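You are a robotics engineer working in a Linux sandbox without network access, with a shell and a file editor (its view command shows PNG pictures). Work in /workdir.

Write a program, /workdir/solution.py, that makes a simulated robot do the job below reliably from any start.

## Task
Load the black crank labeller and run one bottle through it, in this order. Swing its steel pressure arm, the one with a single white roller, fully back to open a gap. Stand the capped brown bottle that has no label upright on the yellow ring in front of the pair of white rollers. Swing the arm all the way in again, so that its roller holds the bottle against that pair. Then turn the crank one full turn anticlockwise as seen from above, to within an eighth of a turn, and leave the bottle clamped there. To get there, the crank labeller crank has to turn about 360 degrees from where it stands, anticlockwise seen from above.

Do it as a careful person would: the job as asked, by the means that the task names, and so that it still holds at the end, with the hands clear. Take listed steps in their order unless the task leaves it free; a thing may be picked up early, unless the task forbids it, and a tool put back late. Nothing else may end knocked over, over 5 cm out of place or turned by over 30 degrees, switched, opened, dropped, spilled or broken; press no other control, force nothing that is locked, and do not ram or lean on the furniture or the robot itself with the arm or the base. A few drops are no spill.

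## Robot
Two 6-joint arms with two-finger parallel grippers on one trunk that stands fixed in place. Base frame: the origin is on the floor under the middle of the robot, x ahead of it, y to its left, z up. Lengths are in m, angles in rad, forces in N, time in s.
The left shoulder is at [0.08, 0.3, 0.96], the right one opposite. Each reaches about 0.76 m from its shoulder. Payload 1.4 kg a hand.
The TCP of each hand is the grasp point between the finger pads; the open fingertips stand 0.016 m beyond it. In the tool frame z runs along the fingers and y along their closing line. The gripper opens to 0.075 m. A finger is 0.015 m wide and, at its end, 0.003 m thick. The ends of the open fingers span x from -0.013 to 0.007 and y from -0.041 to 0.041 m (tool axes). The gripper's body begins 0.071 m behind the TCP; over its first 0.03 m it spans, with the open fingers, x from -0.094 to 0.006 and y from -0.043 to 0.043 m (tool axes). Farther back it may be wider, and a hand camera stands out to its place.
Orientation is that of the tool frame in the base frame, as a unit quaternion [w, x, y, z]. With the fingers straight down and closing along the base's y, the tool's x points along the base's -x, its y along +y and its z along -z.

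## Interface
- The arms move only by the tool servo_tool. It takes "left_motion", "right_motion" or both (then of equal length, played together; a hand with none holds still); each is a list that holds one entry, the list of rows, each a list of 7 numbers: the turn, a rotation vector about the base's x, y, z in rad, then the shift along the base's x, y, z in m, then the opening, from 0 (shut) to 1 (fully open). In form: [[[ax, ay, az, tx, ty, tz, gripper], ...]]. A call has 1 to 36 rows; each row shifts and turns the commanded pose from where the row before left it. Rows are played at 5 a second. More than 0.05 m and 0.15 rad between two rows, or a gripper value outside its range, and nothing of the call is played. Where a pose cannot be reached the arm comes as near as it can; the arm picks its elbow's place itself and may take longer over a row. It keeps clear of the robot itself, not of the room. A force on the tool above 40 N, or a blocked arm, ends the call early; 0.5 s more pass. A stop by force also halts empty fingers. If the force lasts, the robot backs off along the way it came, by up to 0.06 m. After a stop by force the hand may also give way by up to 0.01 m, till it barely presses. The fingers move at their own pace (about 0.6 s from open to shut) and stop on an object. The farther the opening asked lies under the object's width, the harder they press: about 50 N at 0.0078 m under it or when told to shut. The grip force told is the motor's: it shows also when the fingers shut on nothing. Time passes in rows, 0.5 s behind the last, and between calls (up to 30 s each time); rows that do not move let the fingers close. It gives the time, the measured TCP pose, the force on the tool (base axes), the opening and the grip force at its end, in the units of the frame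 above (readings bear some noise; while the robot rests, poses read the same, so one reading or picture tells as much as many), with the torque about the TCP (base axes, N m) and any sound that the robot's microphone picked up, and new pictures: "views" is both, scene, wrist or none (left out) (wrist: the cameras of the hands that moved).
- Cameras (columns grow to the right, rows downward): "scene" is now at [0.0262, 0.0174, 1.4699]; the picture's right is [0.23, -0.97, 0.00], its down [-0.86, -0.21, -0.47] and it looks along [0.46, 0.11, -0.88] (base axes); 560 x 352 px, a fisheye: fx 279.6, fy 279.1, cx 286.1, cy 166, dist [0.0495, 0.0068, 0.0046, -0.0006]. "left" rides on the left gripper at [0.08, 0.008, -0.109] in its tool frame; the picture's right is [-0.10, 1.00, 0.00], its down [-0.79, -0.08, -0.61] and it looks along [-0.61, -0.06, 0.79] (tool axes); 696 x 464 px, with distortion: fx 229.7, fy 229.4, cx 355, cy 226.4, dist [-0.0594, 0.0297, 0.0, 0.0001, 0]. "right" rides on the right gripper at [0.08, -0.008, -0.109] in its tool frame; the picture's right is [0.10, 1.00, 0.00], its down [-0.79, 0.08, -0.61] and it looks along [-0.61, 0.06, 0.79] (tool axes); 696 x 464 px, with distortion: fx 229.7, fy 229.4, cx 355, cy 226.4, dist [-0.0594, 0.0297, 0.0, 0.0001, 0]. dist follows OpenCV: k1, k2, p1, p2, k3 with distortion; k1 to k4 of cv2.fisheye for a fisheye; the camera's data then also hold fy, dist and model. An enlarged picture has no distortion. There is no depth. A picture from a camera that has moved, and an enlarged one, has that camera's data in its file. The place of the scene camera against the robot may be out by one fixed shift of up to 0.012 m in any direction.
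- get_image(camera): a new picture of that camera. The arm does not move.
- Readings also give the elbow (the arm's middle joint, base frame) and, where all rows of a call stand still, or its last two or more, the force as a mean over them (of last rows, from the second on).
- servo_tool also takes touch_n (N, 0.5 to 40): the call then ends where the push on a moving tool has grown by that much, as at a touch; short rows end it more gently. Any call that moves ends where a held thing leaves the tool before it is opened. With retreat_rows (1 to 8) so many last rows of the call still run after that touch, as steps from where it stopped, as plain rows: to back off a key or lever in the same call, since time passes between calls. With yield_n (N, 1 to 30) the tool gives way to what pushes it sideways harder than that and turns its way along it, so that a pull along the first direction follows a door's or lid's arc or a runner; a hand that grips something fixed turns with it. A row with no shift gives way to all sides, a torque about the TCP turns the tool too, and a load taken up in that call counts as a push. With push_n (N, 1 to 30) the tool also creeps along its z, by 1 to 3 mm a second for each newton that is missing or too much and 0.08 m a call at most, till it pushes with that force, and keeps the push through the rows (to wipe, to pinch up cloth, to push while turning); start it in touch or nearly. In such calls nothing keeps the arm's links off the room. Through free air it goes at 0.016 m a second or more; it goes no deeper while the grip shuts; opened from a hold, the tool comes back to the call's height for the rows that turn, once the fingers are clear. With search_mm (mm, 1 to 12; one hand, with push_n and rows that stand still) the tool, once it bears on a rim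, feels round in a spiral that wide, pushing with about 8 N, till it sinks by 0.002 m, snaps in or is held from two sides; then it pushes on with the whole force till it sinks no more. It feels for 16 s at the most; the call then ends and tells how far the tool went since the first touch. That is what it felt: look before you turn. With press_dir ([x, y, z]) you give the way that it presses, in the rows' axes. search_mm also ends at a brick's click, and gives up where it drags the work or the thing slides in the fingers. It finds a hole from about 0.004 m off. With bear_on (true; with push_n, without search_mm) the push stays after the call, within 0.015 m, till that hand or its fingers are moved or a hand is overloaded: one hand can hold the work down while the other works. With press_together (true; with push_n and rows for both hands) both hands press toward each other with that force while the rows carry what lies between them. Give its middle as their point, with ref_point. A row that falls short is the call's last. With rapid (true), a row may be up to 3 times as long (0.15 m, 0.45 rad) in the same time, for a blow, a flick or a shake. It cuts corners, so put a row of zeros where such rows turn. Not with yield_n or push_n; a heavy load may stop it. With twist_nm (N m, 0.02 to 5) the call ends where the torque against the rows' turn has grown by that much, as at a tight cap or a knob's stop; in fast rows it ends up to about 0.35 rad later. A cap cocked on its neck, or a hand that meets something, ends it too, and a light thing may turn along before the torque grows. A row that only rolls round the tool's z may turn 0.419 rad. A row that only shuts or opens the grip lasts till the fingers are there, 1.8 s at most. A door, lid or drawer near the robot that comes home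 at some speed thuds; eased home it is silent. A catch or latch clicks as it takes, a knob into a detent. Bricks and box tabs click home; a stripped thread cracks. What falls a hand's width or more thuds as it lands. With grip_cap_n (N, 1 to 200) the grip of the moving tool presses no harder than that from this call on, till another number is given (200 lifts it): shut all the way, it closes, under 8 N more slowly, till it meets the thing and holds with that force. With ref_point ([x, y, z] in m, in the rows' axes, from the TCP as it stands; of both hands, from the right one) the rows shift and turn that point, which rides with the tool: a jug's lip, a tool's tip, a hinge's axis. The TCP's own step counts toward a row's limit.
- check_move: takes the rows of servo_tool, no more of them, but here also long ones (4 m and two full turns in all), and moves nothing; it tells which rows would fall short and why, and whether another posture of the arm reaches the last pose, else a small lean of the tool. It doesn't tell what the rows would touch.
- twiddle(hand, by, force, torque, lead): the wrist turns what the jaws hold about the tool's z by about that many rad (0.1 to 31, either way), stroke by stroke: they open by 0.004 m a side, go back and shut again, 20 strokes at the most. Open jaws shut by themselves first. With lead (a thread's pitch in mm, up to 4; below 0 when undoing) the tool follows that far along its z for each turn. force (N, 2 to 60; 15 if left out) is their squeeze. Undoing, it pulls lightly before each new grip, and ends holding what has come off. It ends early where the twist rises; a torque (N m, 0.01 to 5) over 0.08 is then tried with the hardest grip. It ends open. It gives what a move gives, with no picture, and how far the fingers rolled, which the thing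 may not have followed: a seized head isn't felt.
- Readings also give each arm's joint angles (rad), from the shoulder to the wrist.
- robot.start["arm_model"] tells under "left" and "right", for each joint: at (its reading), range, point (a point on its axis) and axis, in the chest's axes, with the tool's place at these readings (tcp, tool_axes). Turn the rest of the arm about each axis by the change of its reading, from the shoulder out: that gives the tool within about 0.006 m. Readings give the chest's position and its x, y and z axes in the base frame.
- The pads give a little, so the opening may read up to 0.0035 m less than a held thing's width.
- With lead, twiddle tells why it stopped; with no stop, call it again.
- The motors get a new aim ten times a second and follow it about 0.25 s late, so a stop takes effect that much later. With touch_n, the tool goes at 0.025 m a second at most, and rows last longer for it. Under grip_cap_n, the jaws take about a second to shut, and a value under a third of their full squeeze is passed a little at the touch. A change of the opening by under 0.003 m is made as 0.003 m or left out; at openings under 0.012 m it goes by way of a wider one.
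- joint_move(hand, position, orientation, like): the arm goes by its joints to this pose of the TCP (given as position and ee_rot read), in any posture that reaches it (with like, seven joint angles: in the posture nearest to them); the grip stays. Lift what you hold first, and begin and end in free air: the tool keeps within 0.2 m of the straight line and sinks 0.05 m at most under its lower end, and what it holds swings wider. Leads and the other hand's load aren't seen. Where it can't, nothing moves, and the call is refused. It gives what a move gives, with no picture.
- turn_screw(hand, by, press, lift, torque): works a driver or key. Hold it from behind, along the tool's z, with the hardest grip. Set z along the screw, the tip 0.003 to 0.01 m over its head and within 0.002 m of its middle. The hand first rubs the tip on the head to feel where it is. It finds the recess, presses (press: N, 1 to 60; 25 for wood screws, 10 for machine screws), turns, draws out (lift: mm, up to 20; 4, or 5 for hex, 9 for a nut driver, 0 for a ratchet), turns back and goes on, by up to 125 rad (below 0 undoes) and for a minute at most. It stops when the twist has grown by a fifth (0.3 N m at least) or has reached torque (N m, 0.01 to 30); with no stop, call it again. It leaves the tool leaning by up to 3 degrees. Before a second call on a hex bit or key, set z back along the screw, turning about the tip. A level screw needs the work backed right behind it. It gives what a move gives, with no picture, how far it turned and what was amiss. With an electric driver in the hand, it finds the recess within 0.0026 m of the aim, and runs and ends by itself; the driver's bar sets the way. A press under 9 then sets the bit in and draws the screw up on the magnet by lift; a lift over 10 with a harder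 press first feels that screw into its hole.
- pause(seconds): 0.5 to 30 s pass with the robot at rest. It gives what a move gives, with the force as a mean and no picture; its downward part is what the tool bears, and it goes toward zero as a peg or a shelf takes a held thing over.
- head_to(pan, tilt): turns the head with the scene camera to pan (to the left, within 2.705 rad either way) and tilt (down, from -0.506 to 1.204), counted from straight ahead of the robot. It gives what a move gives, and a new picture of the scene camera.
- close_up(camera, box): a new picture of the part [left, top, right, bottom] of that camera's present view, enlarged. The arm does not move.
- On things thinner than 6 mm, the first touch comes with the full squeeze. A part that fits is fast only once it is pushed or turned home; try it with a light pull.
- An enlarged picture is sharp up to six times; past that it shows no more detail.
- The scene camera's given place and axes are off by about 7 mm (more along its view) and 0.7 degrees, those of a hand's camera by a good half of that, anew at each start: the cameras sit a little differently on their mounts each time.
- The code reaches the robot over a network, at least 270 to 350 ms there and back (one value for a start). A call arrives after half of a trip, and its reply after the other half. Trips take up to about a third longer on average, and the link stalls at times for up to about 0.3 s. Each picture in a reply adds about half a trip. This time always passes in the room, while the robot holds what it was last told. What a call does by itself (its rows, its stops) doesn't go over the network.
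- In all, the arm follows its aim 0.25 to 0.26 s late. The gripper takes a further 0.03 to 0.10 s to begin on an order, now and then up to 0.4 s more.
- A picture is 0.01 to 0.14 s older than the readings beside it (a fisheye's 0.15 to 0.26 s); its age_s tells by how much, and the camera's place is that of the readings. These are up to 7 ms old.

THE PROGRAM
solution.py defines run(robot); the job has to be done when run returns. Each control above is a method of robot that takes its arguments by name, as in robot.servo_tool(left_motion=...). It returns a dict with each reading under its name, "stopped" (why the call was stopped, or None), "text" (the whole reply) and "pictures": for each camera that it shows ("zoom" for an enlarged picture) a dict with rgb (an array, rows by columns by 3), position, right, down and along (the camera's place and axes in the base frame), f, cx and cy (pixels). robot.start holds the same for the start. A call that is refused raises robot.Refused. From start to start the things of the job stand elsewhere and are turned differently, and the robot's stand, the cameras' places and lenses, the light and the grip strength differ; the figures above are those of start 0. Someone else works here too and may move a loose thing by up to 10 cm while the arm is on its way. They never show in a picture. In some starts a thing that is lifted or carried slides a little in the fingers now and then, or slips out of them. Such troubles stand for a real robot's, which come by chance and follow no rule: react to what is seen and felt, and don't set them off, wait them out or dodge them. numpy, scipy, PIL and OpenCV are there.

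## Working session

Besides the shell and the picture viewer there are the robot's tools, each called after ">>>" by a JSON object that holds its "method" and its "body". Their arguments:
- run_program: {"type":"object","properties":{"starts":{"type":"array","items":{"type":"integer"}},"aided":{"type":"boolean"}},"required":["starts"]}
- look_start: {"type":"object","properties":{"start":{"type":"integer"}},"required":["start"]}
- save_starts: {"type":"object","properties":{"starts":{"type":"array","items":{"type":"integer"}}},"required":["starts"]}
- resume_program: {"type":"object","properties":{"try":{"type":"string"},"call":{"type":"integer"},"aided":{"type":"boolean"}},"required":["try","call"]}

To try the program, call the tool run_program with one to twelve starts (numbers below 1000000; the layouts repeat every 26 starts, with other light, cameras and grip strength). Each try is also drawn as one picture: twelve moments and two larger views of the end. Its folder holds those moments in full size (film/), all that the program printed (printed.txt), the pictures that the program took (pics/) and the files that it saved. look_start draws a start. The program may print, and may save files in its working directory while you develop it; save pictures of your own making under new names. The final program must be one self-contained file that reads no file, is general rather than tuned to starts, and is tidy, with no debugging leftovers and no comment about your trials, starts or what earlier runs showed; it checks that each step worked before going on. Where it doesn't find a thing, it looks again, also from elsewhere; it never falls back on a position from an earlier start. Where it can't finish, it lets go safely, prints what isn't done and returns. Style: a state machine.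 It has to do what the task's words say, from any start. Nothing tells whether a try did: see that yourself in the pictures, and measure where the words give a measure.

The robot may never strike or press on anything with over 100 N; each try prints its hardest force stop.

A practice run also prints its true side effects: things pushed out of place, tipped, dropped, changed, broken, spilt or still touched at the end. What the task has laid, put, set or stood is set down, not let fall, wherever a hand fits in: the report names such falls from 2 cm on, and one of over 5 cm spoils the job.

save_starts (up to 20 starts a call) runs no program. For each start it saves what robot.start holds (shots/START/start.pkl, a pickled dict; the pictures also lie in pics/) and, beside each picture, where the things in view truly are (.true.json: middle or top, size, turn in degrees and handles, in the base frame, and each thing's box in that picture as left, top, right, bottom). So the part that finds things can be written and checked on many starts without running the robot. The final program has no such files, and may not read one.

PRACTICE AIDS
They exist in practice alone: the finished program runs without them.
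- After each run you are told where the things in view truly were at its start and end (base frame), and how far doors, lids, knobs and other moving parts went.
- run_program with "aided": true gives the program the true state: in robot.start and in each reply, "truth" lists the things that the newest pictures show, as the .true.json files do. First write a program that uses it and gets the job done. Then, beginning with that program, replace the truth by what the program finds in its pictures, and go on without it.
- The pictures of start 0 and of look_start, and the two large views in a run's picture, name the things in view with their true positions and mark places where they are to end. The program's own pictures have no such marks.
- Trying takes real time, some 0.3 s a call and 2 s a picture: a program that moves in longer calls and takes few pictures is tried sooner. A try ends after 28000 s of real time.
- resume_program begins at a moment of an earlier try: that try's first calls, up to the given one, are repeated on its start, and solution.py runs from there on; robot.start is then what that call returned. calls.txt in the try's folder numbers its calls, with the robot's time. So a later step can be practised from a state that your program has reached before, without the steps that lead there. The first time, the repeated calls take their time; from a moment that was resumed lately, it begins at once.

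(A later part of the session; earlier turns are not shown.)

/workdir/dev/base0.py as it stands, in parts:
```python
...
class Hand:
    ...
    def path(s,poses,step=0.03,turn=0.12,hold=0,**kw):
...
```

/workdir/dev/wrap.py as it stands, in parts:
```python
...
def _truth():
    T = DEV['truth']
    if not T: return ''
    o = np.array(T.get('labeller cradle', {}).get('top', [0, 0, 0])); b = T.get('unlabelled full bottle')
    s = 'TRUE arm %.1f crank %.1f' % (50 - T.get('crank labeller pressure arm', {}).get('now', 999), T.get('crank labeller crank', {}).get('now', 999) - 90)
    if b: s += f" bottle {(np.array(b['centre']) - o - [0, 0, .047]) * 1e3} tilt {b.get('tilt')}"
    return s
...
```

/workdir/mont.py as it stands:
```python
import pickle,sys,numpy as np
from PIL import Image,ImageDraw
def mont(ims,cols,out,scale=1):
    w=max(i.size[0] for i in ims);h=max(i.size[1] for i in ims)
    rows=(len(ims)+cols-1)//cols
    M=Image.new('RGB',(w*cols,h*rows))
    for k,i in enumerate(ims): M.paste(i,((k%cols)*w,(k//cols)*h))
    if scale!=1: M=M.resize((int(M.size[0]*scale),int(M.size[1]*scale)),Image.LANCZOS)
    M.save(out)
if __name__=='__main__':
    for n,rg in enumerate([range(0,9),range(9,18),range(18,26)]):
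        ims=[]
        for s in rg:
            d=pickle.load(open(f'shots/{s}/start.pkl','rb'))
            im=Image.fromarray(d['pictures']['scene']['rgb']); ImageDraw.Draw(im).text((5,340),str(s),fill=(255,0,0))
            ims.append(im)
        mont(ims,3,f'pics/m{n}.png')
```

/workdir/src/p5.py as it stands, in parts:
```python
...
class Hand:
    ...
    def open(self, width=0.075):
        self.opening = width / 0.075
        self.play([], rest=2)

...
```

```bash
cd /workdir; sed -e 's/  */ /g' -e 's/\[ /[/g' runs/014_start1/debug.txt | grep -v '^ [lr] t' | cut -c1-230
```

```text
STATE find_labeller t 0
STATE inspect t 1
 f1 REG l OK q 0.51 n 280 step [12.9 7. 5.3] [1.6 1. -2.2 0. ] TRUE arm 0.0 crank -90.0 bottle [-200. -281. -32.] tilt 0
 f2 REG l OK q 0.59 n 304 step [0.5 -0.4 0.4] [0.1 0.1 0. 0. ] angle 0.0 TRUE arm 0.0 crank -90.0 bottle [-200. -281. -32.] tilt 0
 f0 STANDING None no spot TRUE arm 0.0 crank -90.0 bottle [-200. -281. -32.] tilt 0
STATE open_arm t 8
 f3 REG l OK q 0.53 n 292 step [1. -3.1 2.1] [-0.1 0.1 -0.2 -0.1] angle -0.1 TRUE arm 0.0 crank -90.0 bottle [-200. -281. -32.] tilt 0
 drive -0 -> 50
 SOUND ['heard: click']
 drove to 51.1
STATE inspect t 38
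 f4 REG l OK q 0.58 n 282 step [-0.9 -0.5 0.2] [0.1 -0. -0.2 0. ] TRUE arm 50.0 crank -90.0 bottle [-200. -281. -32.] tilt 0
 f5 REG l OK q 0.58 n 334 step [-0.3 -0.1 0.4] [0.1 0. -0. -0.2] angle 49.8 TRUE arm 50.0 crank -90.0 bottle [-200. -281. -32.] tilt 0
 f0 STANDING None no spot TRUE arm 50.0 crank -90.0 bottle [-200. -281. -32.] tilt 0
STATE find_bottle t 42
 f6 STANDING [-202.2 -281. -31. ] q 0.61 brown 0.62 TRUE arm 50.0 crank -90.0 bottle [-200. -281. -32.] tilt 0
STATE pick t 44
 pitch 40
 f7 STANDING [-202.9 -282.1 -25.9] q 0.62 brown 0.71 TRUE arm 50.0 crank -90.0 bottle [-200. -281. -32.] tilt 0
 f8 STANDING [-203.2 -280.6 -24.8] q 0.63 brown 0.76 TRUE arm 50.0 crank -90.0 bottle [-200. -281. -32.] tilt 0
 f9 STANDING [-203.1 -281.4 -24.5] q 0.60 brown 0.78 TRUE arm 50.0 crank -90.0 bottle [-200. -281. -32.] tilt 0
 f10 HELD True q 0.61 brown 0.81 step [0. -0.1 -0.5] [0.4 0.1 -0.5] tcp [0.7 -0.2 90.8] foot [-204.3 -281.7 -24.2] tilt [0.6 0.4] TRUE arm 50.0 crank -90.0 bottle [-200. -281. -31.] tilt 1
STATE carry t 63
 f11 HELD True q 0.60 brown 0.81 step [-0. 0.8 0. ] [0.3 0.1 -0.3] tcp [0.6 -0.9 90.7] foot [-209.7 -276.1 -14.1] tilt [1.9 -0.6] TRUE arm 50.0 crank -90.0 bottle [-204. -276. -22.] tilt 2
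 f12 HELD True q 0.48 brown 0.77 step [-0.1 0.3 1. ] [0.1 -0.1 -0.1] tcp [-0.2 -1.2 91.3] foot [-122.6 -108.1 -26. ] tilt [2.5 -1.3] TRUE arm 50.0 crank -90.0 bottle [-120. -110. -31.] tilt 3
 f13 REG l FAIL q 0.29 n 190 step [1.7 -0.5 -2.9] [0.3 0.3 -0.2 0. ] TRUE arm 50.0 crank -90.0 bottle [-120. -110. -31.] tilt 3
 f14 HELD True q 0.51 brown 0.97 step [-3.2 0.2 3.8] [-0.2 -1.5 0.3] tcp [-5.2 -1.4 91.4] foot [-7.9 -0.1 44.4] tilt [-0.2 -0.1] TRUE arm 50.0 crank -90.0 bottle [-14. 3. 41.] tilt 1
 f15 REG l OK q 0.53 n 241 step [0.9 1.2 -2.6] [0.1 0.2 0.1 0.5] angle 50.3 TRUE arm 50.0 crank -90.0 bottle [-14. 3. 41.] tilt 1
STATE set_down t 75
 f16 HELD True q 0.56 brown 0.96 step [-2.7 0.2 -1.1] [0. -0.3 -0. ] tcp [-6.2 -1.6 88.6] foot [-6.9 0.8 17.8] tilt [1.1 -0.4] TRUE arm 50.0 crank -90.0 bottle [-13. 4. 14.] tilt 2
 f17 REG l OK q 0.49 n 205 step [0.4 0.6 0.1] [-0. -0. 0.1 -0.1] angle 50.2 TRUE arm 50.0 crank -90.0 bottle [-13. 4. 14.] tilt 2
 f18 HELD True q 0.51 brown 0.88 step [-1.3 0.1 -3.4] [0.1 0.2 -0.1] tcp [-4.5 -1.6 85.4] foot [-5.1 1.3 6.2] tilt [0.8 -0.3] TRUE arm 50.0 crank -90.0 bottle [-10. 3. -1.] tilt 2
 f19 REG l OK q 0.46 n 191 step [0.2 -0.1 -0.5] [-0. -0. -0.1 -0. ] angle 50.1 TRUE arm 50.0 crank -90.0 bottle [-10. 3. -1.] tilt 2
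STATE inspect t 114
 f20 REG l OK q 0.54 n 218 step [-0.4 0.4 1.5] [-0.1 -0.2 0. 0. ] TRUE arm 50.0 crank -90.0 bottle [3. 0. -2.] tilt 0
 f21 REG l OK q 0.56 n 270 step [-0.4 0.1 0.2] [-0. -0. -0. -0.1] angle 49.9 TRUE arm 50.0 crank -90.0 bottle [3. 0. -2.] tilt 0
 f22 STANDING [-4. 1.7 1.9] q 0.73 brown 0.90 TRUE arm 50.0 crank -90.0 bottle [3. 0. -2.] tilt 0
STATE close_arm t 117
 f23 REG l OK q 0.58 n 236 step [0. -0.5 0.1] [0. -0.1 0. -0.2] angle 49.7 TRUE arm 50.0 crank -90.0 bottle [3. 0. -2.] tilt 0
 drive 50 -> 3
 drove to 0.9
STATE inspect t 147
 f24 REG l OK q 0.50 n 192 step [-0.2 0.5 -0.1] [0. 0. 0.1 0. ] TRUE arm 2.6 crank -90.0 bottle [4. 0. -1.] tilt 0
 f25 REG l OK q 0.56 n 242 step [-0. -0.2 0.1] [0. -0. 0. 0.3] angle 2.3 TRUE arm 2.6 crank -90.0 bottle [4. 0. -1.] tilt 0
 f26 STANDING [-2.8 2.2 1.2] q 0.66 brown 0.48 TRUE arm 2.6 crank -90.0 bottle [4. 0. -1.] tilt 0
STATE inspect_crank t 157
 f27 REG r OK q 0.47 n 206 step [7.1 3.8 16.3] [1.8 -1.2 -1.8 0. ] TRUE arm 2.6 crank -90.0 bottle [4. 0. -1.] tilt 0
 f28 REG r OK q 0.51 n 236 step [0.4 -0.2 -0.1] [0.1 0.1 -0. -0.3] angle -90.3 TRUE arm 2.6 crank -90.0 bottle [4. 0. -1.] tilt 0
STATE turn_crank t 162
 pitch 5
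 f29 REG r OK q 0.68 n 70 step [0.4 0.1 -0.8] [0.1 0.1 0. 1.5] angle -88.8 TRUE arm 2.6 crank -90.0 bottle [4. 0. -1.] tilt 0
 drive -89 -> -32
 drove to -30.3
STATE inspect_crank t 190
 f30 REG r OK q 0.44 n 189 step [0.6 -0.2 0.2] [0. -0. -0.1 0. ] TRUE arm 2.5 crank -35.1 bottle [4. 0. -1.] tilt 0
 f31 REG r OK q 0.48 n 219 step [0.1 0.1 -0. ] [-0. 0. -0. -0.5] angle -34.9 TRUE arm 2.5 crank -35.1 bottle [4. 0. -1.] tilt 0
STATE turn_crank t 195
 pitch 5
 f32 REG r OK q 0.52 n 51 step [-0.1 1.1 -5.7] [-0.3 0.5 0.1 -2.5] angle -37.4 TRUE arm 2.5 crank -35.1 bottle [4. 0. -1.] tilt 0
 drive -37 -> 82
 drove to 83.2
STATE inspect_crank t 229
 f33 REG r OK q 0.46 n 193 step [-0.1 -0.9 4. ] [0.2 -0.5 -0.1 0. ] TRUE arm 2.6 crank 81.2 bottle [4. 0. -2.] tilt 0
 f34 REG r OK q 0.50 n 223 step [-0.3 -0.2 0.2] [0. -0. -0. 0.1] angle 81.4 TRUE arm 2.6 crank 81.2 bottle [4. 0. -2.] tilt 0
STATE turn_crank t 236
 pitch 2
 f35 REG r OK q 0.47 n 85 step [-0.5 0.2 -0.2] [-0.2 0.1 -0. -1.4] angle 79.9 TRUE arm 2.6 crank 81.2 bottle [4. 0. -2.] tilt 0
 drive 80 -> 136
 drove to 137.5
STATE inspect_crank t 262
 f36 REG r OK q 0.45 n 189 step [0.8 0. 0.3] [0.1 -0.1 -0.1 0. ] TRUE arm 2.6 crank 135.6 bottle [4. 0. -1.] tilt 0
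 f37 REG r OK q 0.46 n 219 step [0.2 0. -0.2] [0.1 0. -0. 0.3] angle 125.8 TRUE arm 2.6 crank 135.6 bottle [4. 0. -1.] tilt 0
STATE turn_crank t 267
 pitch 8
 f38 REG r OK q 0.51 n 108 step [-0.5 1.2 0.9] [-0.2 -0. 0. 8.3] angle 134.1 TRUE arm 2.6 crank 135.6 bottle [4. 0. -1.] tilt 0
 drive 134 -> 204
 drove to 201.6
STATE inspect_crank t 298
 f39 REG r OK q 0.44 n 189 step [-0.2 -0.6 -0.5] [0.1 0.1 -0.1 0. ] TRUE arm 2.6 crank 193.5 bottle [4. 0. -2.] tilt 0
 f40 REG r OK q 0.45 n 219 step [-0. -0.3 -0.1] [0.1 0. -0. -0.4] angle 193.3 TRUE arm 2.6 crank 193.5 bottle [4. 0. -2.] tilt 0
STATE turn_crank t 303
 pitch 17
 f41 REG r OK q 0.54 n 145 step [-0.8 0. 0.8] [0. -0.1 0. 0.4] angle 193.6 TRUE arm 2.6 crank 193.5 bottle [4. 0. -2.] tilt 0
 drive 194 -> 270
 drove to 273.7
STATE inspect_crank t 337
 f42 REG r OK q 0.45 n 190 step [0.2 -0.2 0. ] [0.1 -0. -0. 0. ] TRUE arm 2.5 crank 268.0 bottle [4. 0. -1.] tilt 0
 f43 REG r OK q 0.47 n 220 step [0.1 0. -0.2] [0. -0. 0. -0.7] angle 317.0 TRUE arm 2.5 crank 268.0 bottle [4. 0. -1.] tilt 0
STATE inspect t 345
 f44 REG l OK q 0.48 n 200 step [-0.2 -0.1 -0. ] [0. 0. -0.1 0. ] TRUE arm 2.5 crank 268.0 bottle [4. 0. -1.] tilt 0
 f45 REG l OK q 0.55 n 249 step [0.1 -0.1 0.1] [0. 0. -0. 0.3] angle 2.3 TRUE arm 2.5 crank 268.0 bottle [4. 0. -1.] tilt 0
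 f46 STANDING [-3.2 2.3 1.8] q 0.67 brown 0.48 TRUE arm 2.5 crank 268.0 bottle [4. 0. -1.] tilt 0
```

View /workdir/runs/014_start1/film.png

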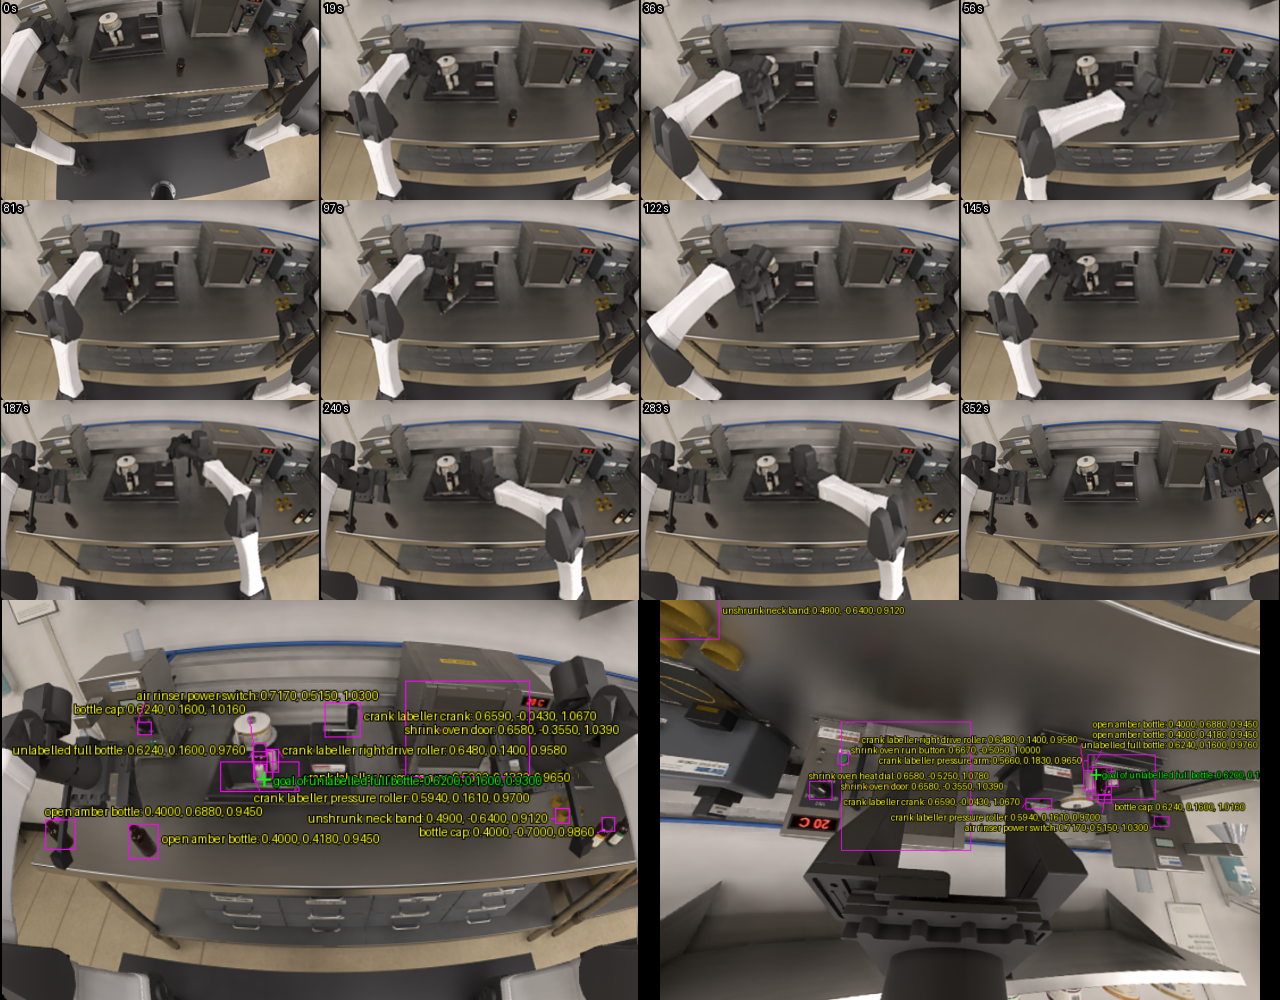

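```bash
cd /workdir && cat > dev/ov.py <<'EOF'
import sys,glob
sys.path.insert(0,'/workdir')
from mont import mont
from PIL import Image,ImageDraw
# ov.py run cols scale n[:l,t,r,b] ...
d=glob.glob('/workdir/runs/'+sys.argv[1])[0]; ims=[]; sc=float(sys.argv[3])
for a in sys.argv[4:]:
    n,*c=a.split(':'); im=Image.open(f'{d}/f{int(n):03d}.jpg')
    if c: im=im.crop([int(v) for v in c[0].split(',')])
    im=im.resize((int(im.size[0]*sc),int(im.size[1]*sc)),Image.LANCZOS); ImageDraw.Draw(im).text((4,im.size[1]-14),'f'+n,fill=(255,0,255)); ims.append(im)
mont(ims,int(sys.argv[2]),'/workdir/pics/z.png')
EOF
cat > dev/lg.sh <<'EOF'
#!/bin/bash
sed -e 's/  */ /g' -e 's/\[ /[/g' /workdir/runs/$1/debug.txt
EOF
chmod +x dev/lg.sh; sed -i 's/\[0, 0, .047\]/[0, 0, .045]/' dev/wrap.py; dev/lg.sh 014_start1 | sed -n '/STATE pick/,/STATE close_arm/p' | cut -c1-95; python dev/ov.py 014_start1 3 2 12:230,230,460,464 14:230,230,460,464 16:230,230,460,464 18:230,230,460,464 22:230,230,460,464 26:230,230,460,464
```

```text
STATE pick t 44
 pitch 40
 l t 47 at [-252.8 -226.5 166.3] lag [-4.7 3.1 -0.1] F [-4.4 6. -4. ] w 75.0 elb 1.31
 f7 STANDING [-202.9 -282.1 -25.9] q 0.62 brown 0.71 TRUE arm 50.0 crank -90.0 bottle [-200. -2
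 l t 51 at [-225.4 -259.6 96.3] lag [-2.1 -0.4 7. ] F [-1.2 -0.3 3.3] w 75.0 elb 1.44
 l t 52 at [-224.1 -258.5 92.5] lag [-2.1 0.5 7.4] F [-0.6 0.4 2.2] w 75.0 elb 1.45
 l t 53 at [-223.9 -258.9 90. ] lag [-2.3 0.5 6.8] F [-0.5 -0.5 1.9] w 75.0 elb 1.46
 f8 STANDING [-203.2 -280.6 -24.8] q 0.63 brown 0.76 TRUE arm 50.0 crank -90.0 bottle [-200. -2
 l t 56 at [-207.9 -278.4 65.3] lag [-4.7 2. 0.5] F [-5.7 4.7 -1.5] w 75.0 elb 1.38
 l t 57 at [-204.1 -280.5 65.5] lag [-3.7 1.3 1.1] F [-4.1 3.9 -0.8] w 75.0 elb 1.36
 f9 STANDING [-203.1 -281.4 -24.5] q 0.60 brown 0.78 TRUE arm 50.0 crank -90.0 bottle [-200. -2
 l t 62 at [-203.1 -281.8 66.6] lag [-2.7 0. 2.2] F [-2.3 2.1 0.2] w 27.4 elb 1.35
 f10 HELD True q 0.61 brown 0.81 step [0. -0.1 -0.5] [0.4 0.1 -0.5] tcp [0.7 -0.2 90.8] foot [-
STATE carry t 63
 l t 65 at [-207. -278.2 76.6] lag [-3.9 3.5 -9.3] F [-3.7 2.6 -2.8] w 27.4 elb 1.30
 f11 HELD True q 0.60 brown 0.81 step [-0. 0.8 0. ] [0.3 0.1 -0.3] tcp [0.6 -0.9 90.7] foot [-2
 l t 69 at [-119.4 -111.3 65.2] lag [-4.3 -0.3 -15.8] F [4.6 -4.5 -0.6] w 27.4 elb 1.55
 f12 HELD True q 0.48 brown 0.77 step [-0.1 0.3 1. ] [0.1 -0.1 -0.1] tcp [-0.2 -1.2 91.3] foot 
 f13 REG l FAIL q 0.29 n 190 step [1.7 -0.5 -2.9] [0.3 0.3 -0.2 0. ] TRUE arm 50.0 crank -90.0 
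 l t 74 at [-13.9 1.1 135.6] lag [-6. 2.1 -5.8] F [-13.7 1.3 -7.7] w 27.4 elb 0.85
 f14 HELD True q 0.51 brown 0.97 step [-3.2 0.2 3.8] [-0.2 -1.5 0.3] tcp [-5.2 -1.4 91.4] foot 
 f15 REG l OK q 0.53 n 241 step [0.9 1.2 -2.6] [0.1 0.2 0.1 0.5] angle 50.3 TRUE arm 50.0 crank
STATE set_down t 75
 l t 77 at [-12.5 2.4 92.1] lag [-2.1 1.1 -14.5] F [-2.4 -0.4 -3.3] w 27.4 elb 1.03
 l t 78 at [-12.9 1.8 108.7] lag [-3.8 1.3 -6.4] F [-6.6 1. -4.4] w 27.4 elb 0.96
 l t 80 at [-11.5 1.7 106.6] lag [-4. 1.5 -7.2] F [-5.1 1. -3.6] w 27.4 elb 0.95
 f16 HELD True q 0.56 brown 0.96 step [-2.7 0.2 -1.1] [0. -0.3 -0. ] tcp [-6.2 -1.6 88.6] foot 
 f17 REG l OK q 0.49 n 205 step [0.4 0.6 0.1] [-0. -0. 0.1 -0.1] angle 50.2 TRUE arm 50.0 crank
 l t 83 at [-5.5 1.4 91. ] lag [1.7 -0.1 -3.6] F [0.3 -0.5 -1.1] w 27.4 elb 1.04
 l t 84 at [-5.7 1. 91.2] lag [2.5 -0.5 -5.5] F [2.3 -0.1 -0.3] w 27.4 elb 1.04
 l t 85 at [-5.8 1.1 91.3] lag [3.3 -0.7 -7.4] F [2. -0.7 -2. ] w 27.4 elb 1.04
 l t 86 at [-6.5 1.1 91.7] lag [3.4 -0.9 -9.1] F [2.2 -0.7 -0.5] w 27.4 elb 1.04
 l t 88 at [-6.9 1.2 91.7] lag [3.4 -1.1 -10.9] F [1.2 -0.2 -1.9] w 27.4 elb 1.04
 l t 89 at [-8.6 1.6 91.7] lag [2. -0.8 -12.6] F [0. -0.3 -3.7] w 27.4 elb 1.04
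 f18 HELD True q 0.51 brown 0.88 step [-1.3 0.1 -3.4] [0.1 0.2 -0.1] tcp [-4.5 -1.6 85.4] foot 
 f19 REG l OK q 0.46 n 191 step [0.2 -0.1 -0.5] [-0. -0. -0.1 -0. ] angle 50.1 TRUE arm 50.0 cr
 l t 92 at [-10.4 1.8 91.2] lag [-1.7 -0.1 -12.2] F [-3.5 0.3 -3.9] w 27.4 elb 1.03
 l t 93 at [-10.3 2. 95.6] lag [-4.3 0.8 -7.3] F [-11.4 2.1 -7. ] w 27.4 elb 1.00
 l t 94 at [-8.8 1.5 92.3] lag [-5.5 1.1 -7.5] F [-7.1 1. -4.2] w 27.4 elb 1.00
 l t 95 at [-6.2 0.8 90.8] lag [-4.8 0.9 -7.9] F [-7. 0.5 -3.2] w 27.4 elb 0.98
 l t 97 at [0.7 -0. 90.7] lag [1.9 0.1 1.6] F [5.4 -0.8 3. ] w 27.4 elb 1.01
 l t 99 at [3. -1.9 90.1] lag [4.1 -1.7 10.4] F [2.5 -0.4 3.6] w 27.4 elb 1.05
 l t 101 at [3.2 -1.9 89.5] lag [4.2 -1.7 18.8] F [2.5 -0.4 5.4] w 27.4 elb 1.09
 l t 103 at [3.8 -2.6 89.3] lag [4.7 -2.4 27. ] F [3.8 -0.7 8. ] w 27.4 elb 1.11
 l t 105 at [3.7 -2.7 88.8] lag [4.6 -2.5 34.8] F [3.2 -0.4 9.6] w 27.4 elb 1.15
 l t 107 at [3.4 -3.2 90.5] lag [-0.4 -0.5 1.7] F [3.6 -0.5 2.9] w 27.4 elb 1.16
 l t 110 at [3.5 -2.8 90.6] lag [-0.3 -0.1 1.8] F [0.1 0.3 0.1] w 45.4 elb 1.16
 l t 111 at [3.5 -2.7 90.6] lag [-0.3 -0. 1.8] F [0.5 -0.1 0.3] w 75.0 elb 1.16
 l t 114 at [-34.4 14.2 173.6] lag [-2.3 -0.8 2.9] F [-6.3 -0.1 -3.9] w 75.0 elb 1.01
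STATE inspect t 114
 l t 116 at [-197.1 28.6 189.5] lag [2.9 -1.4 -0.5] F [3.1 0.5 3. ] w 75.0 elb 1.48
 f20 REG l OK q 0.54 n 218 step [-0.4 0.4 1.5] [-0.1 -0.2 0. 0. ] TRUE arm 50.0 crank -90.0 bot
 f21 REG l OK q 0.56 n 270 step [-0.4 0.1 0.2] [-0. -0. -0. -0.1] angle 49.9 TRUE arm 50.0 cran
 f22 STANDING [-4. 1.7 1.9] q 0.73 brown 0.90 TRUE arm 50.0 crank -90.0 bottle [3. 0. -2.] tilt
STATE close_arm t 117
```

View /workdir/pics/z.png

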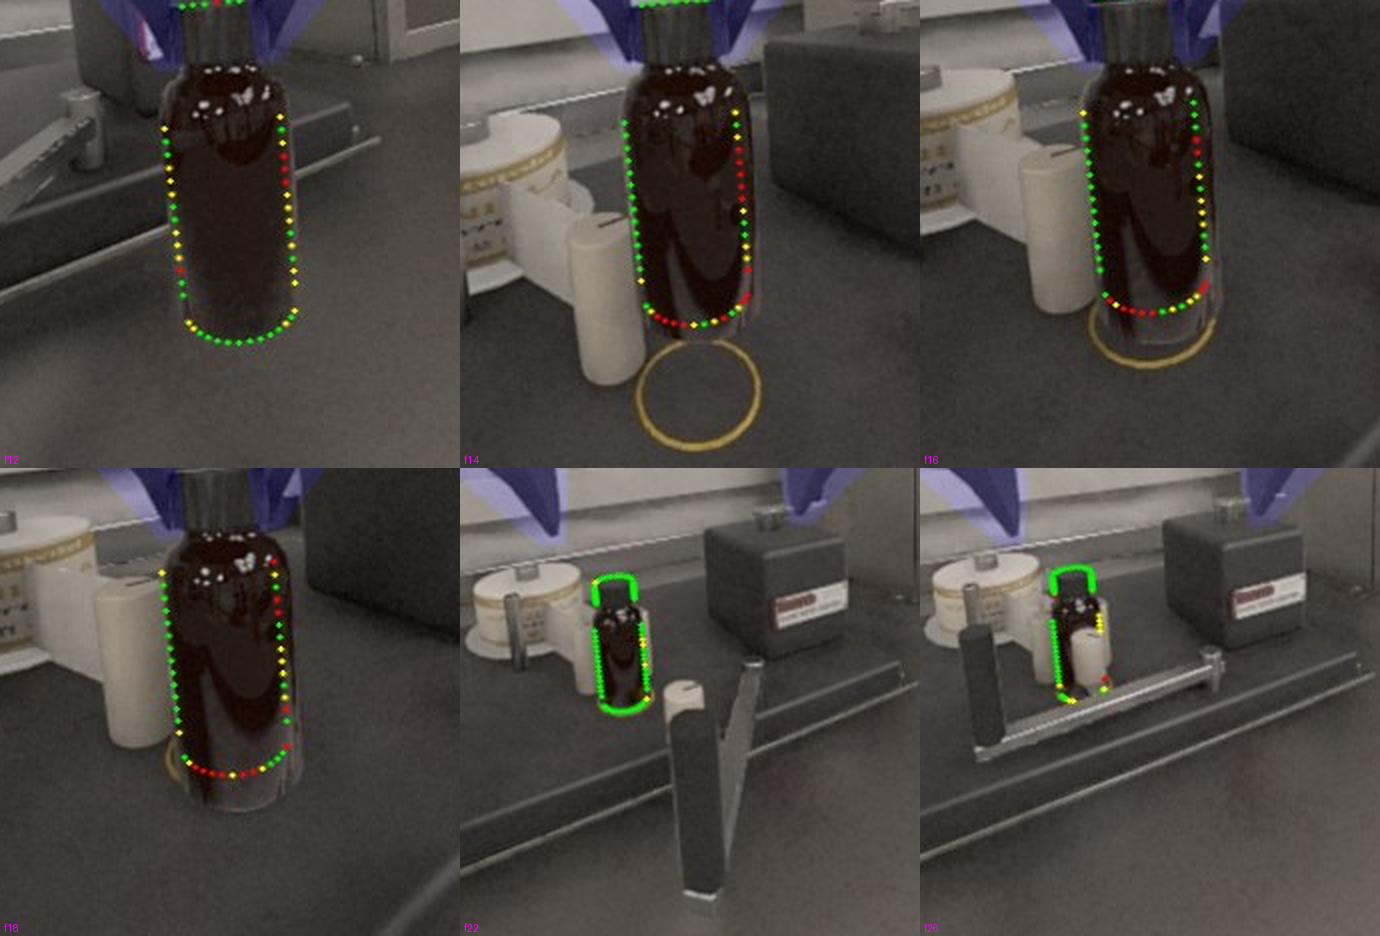

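```bash
cd /workdir && python dev/ov.py 014_start1 3 1.7 28:210,200,480,400 31:210,200,480,400 34:210,200,480,400 37:210,200,480,400 40:210,200,480,400 43:210,200,480,400 29:210,170,480,370 32:210,170,480,370 38:210,170,480,370
```

```text
(no output)
```

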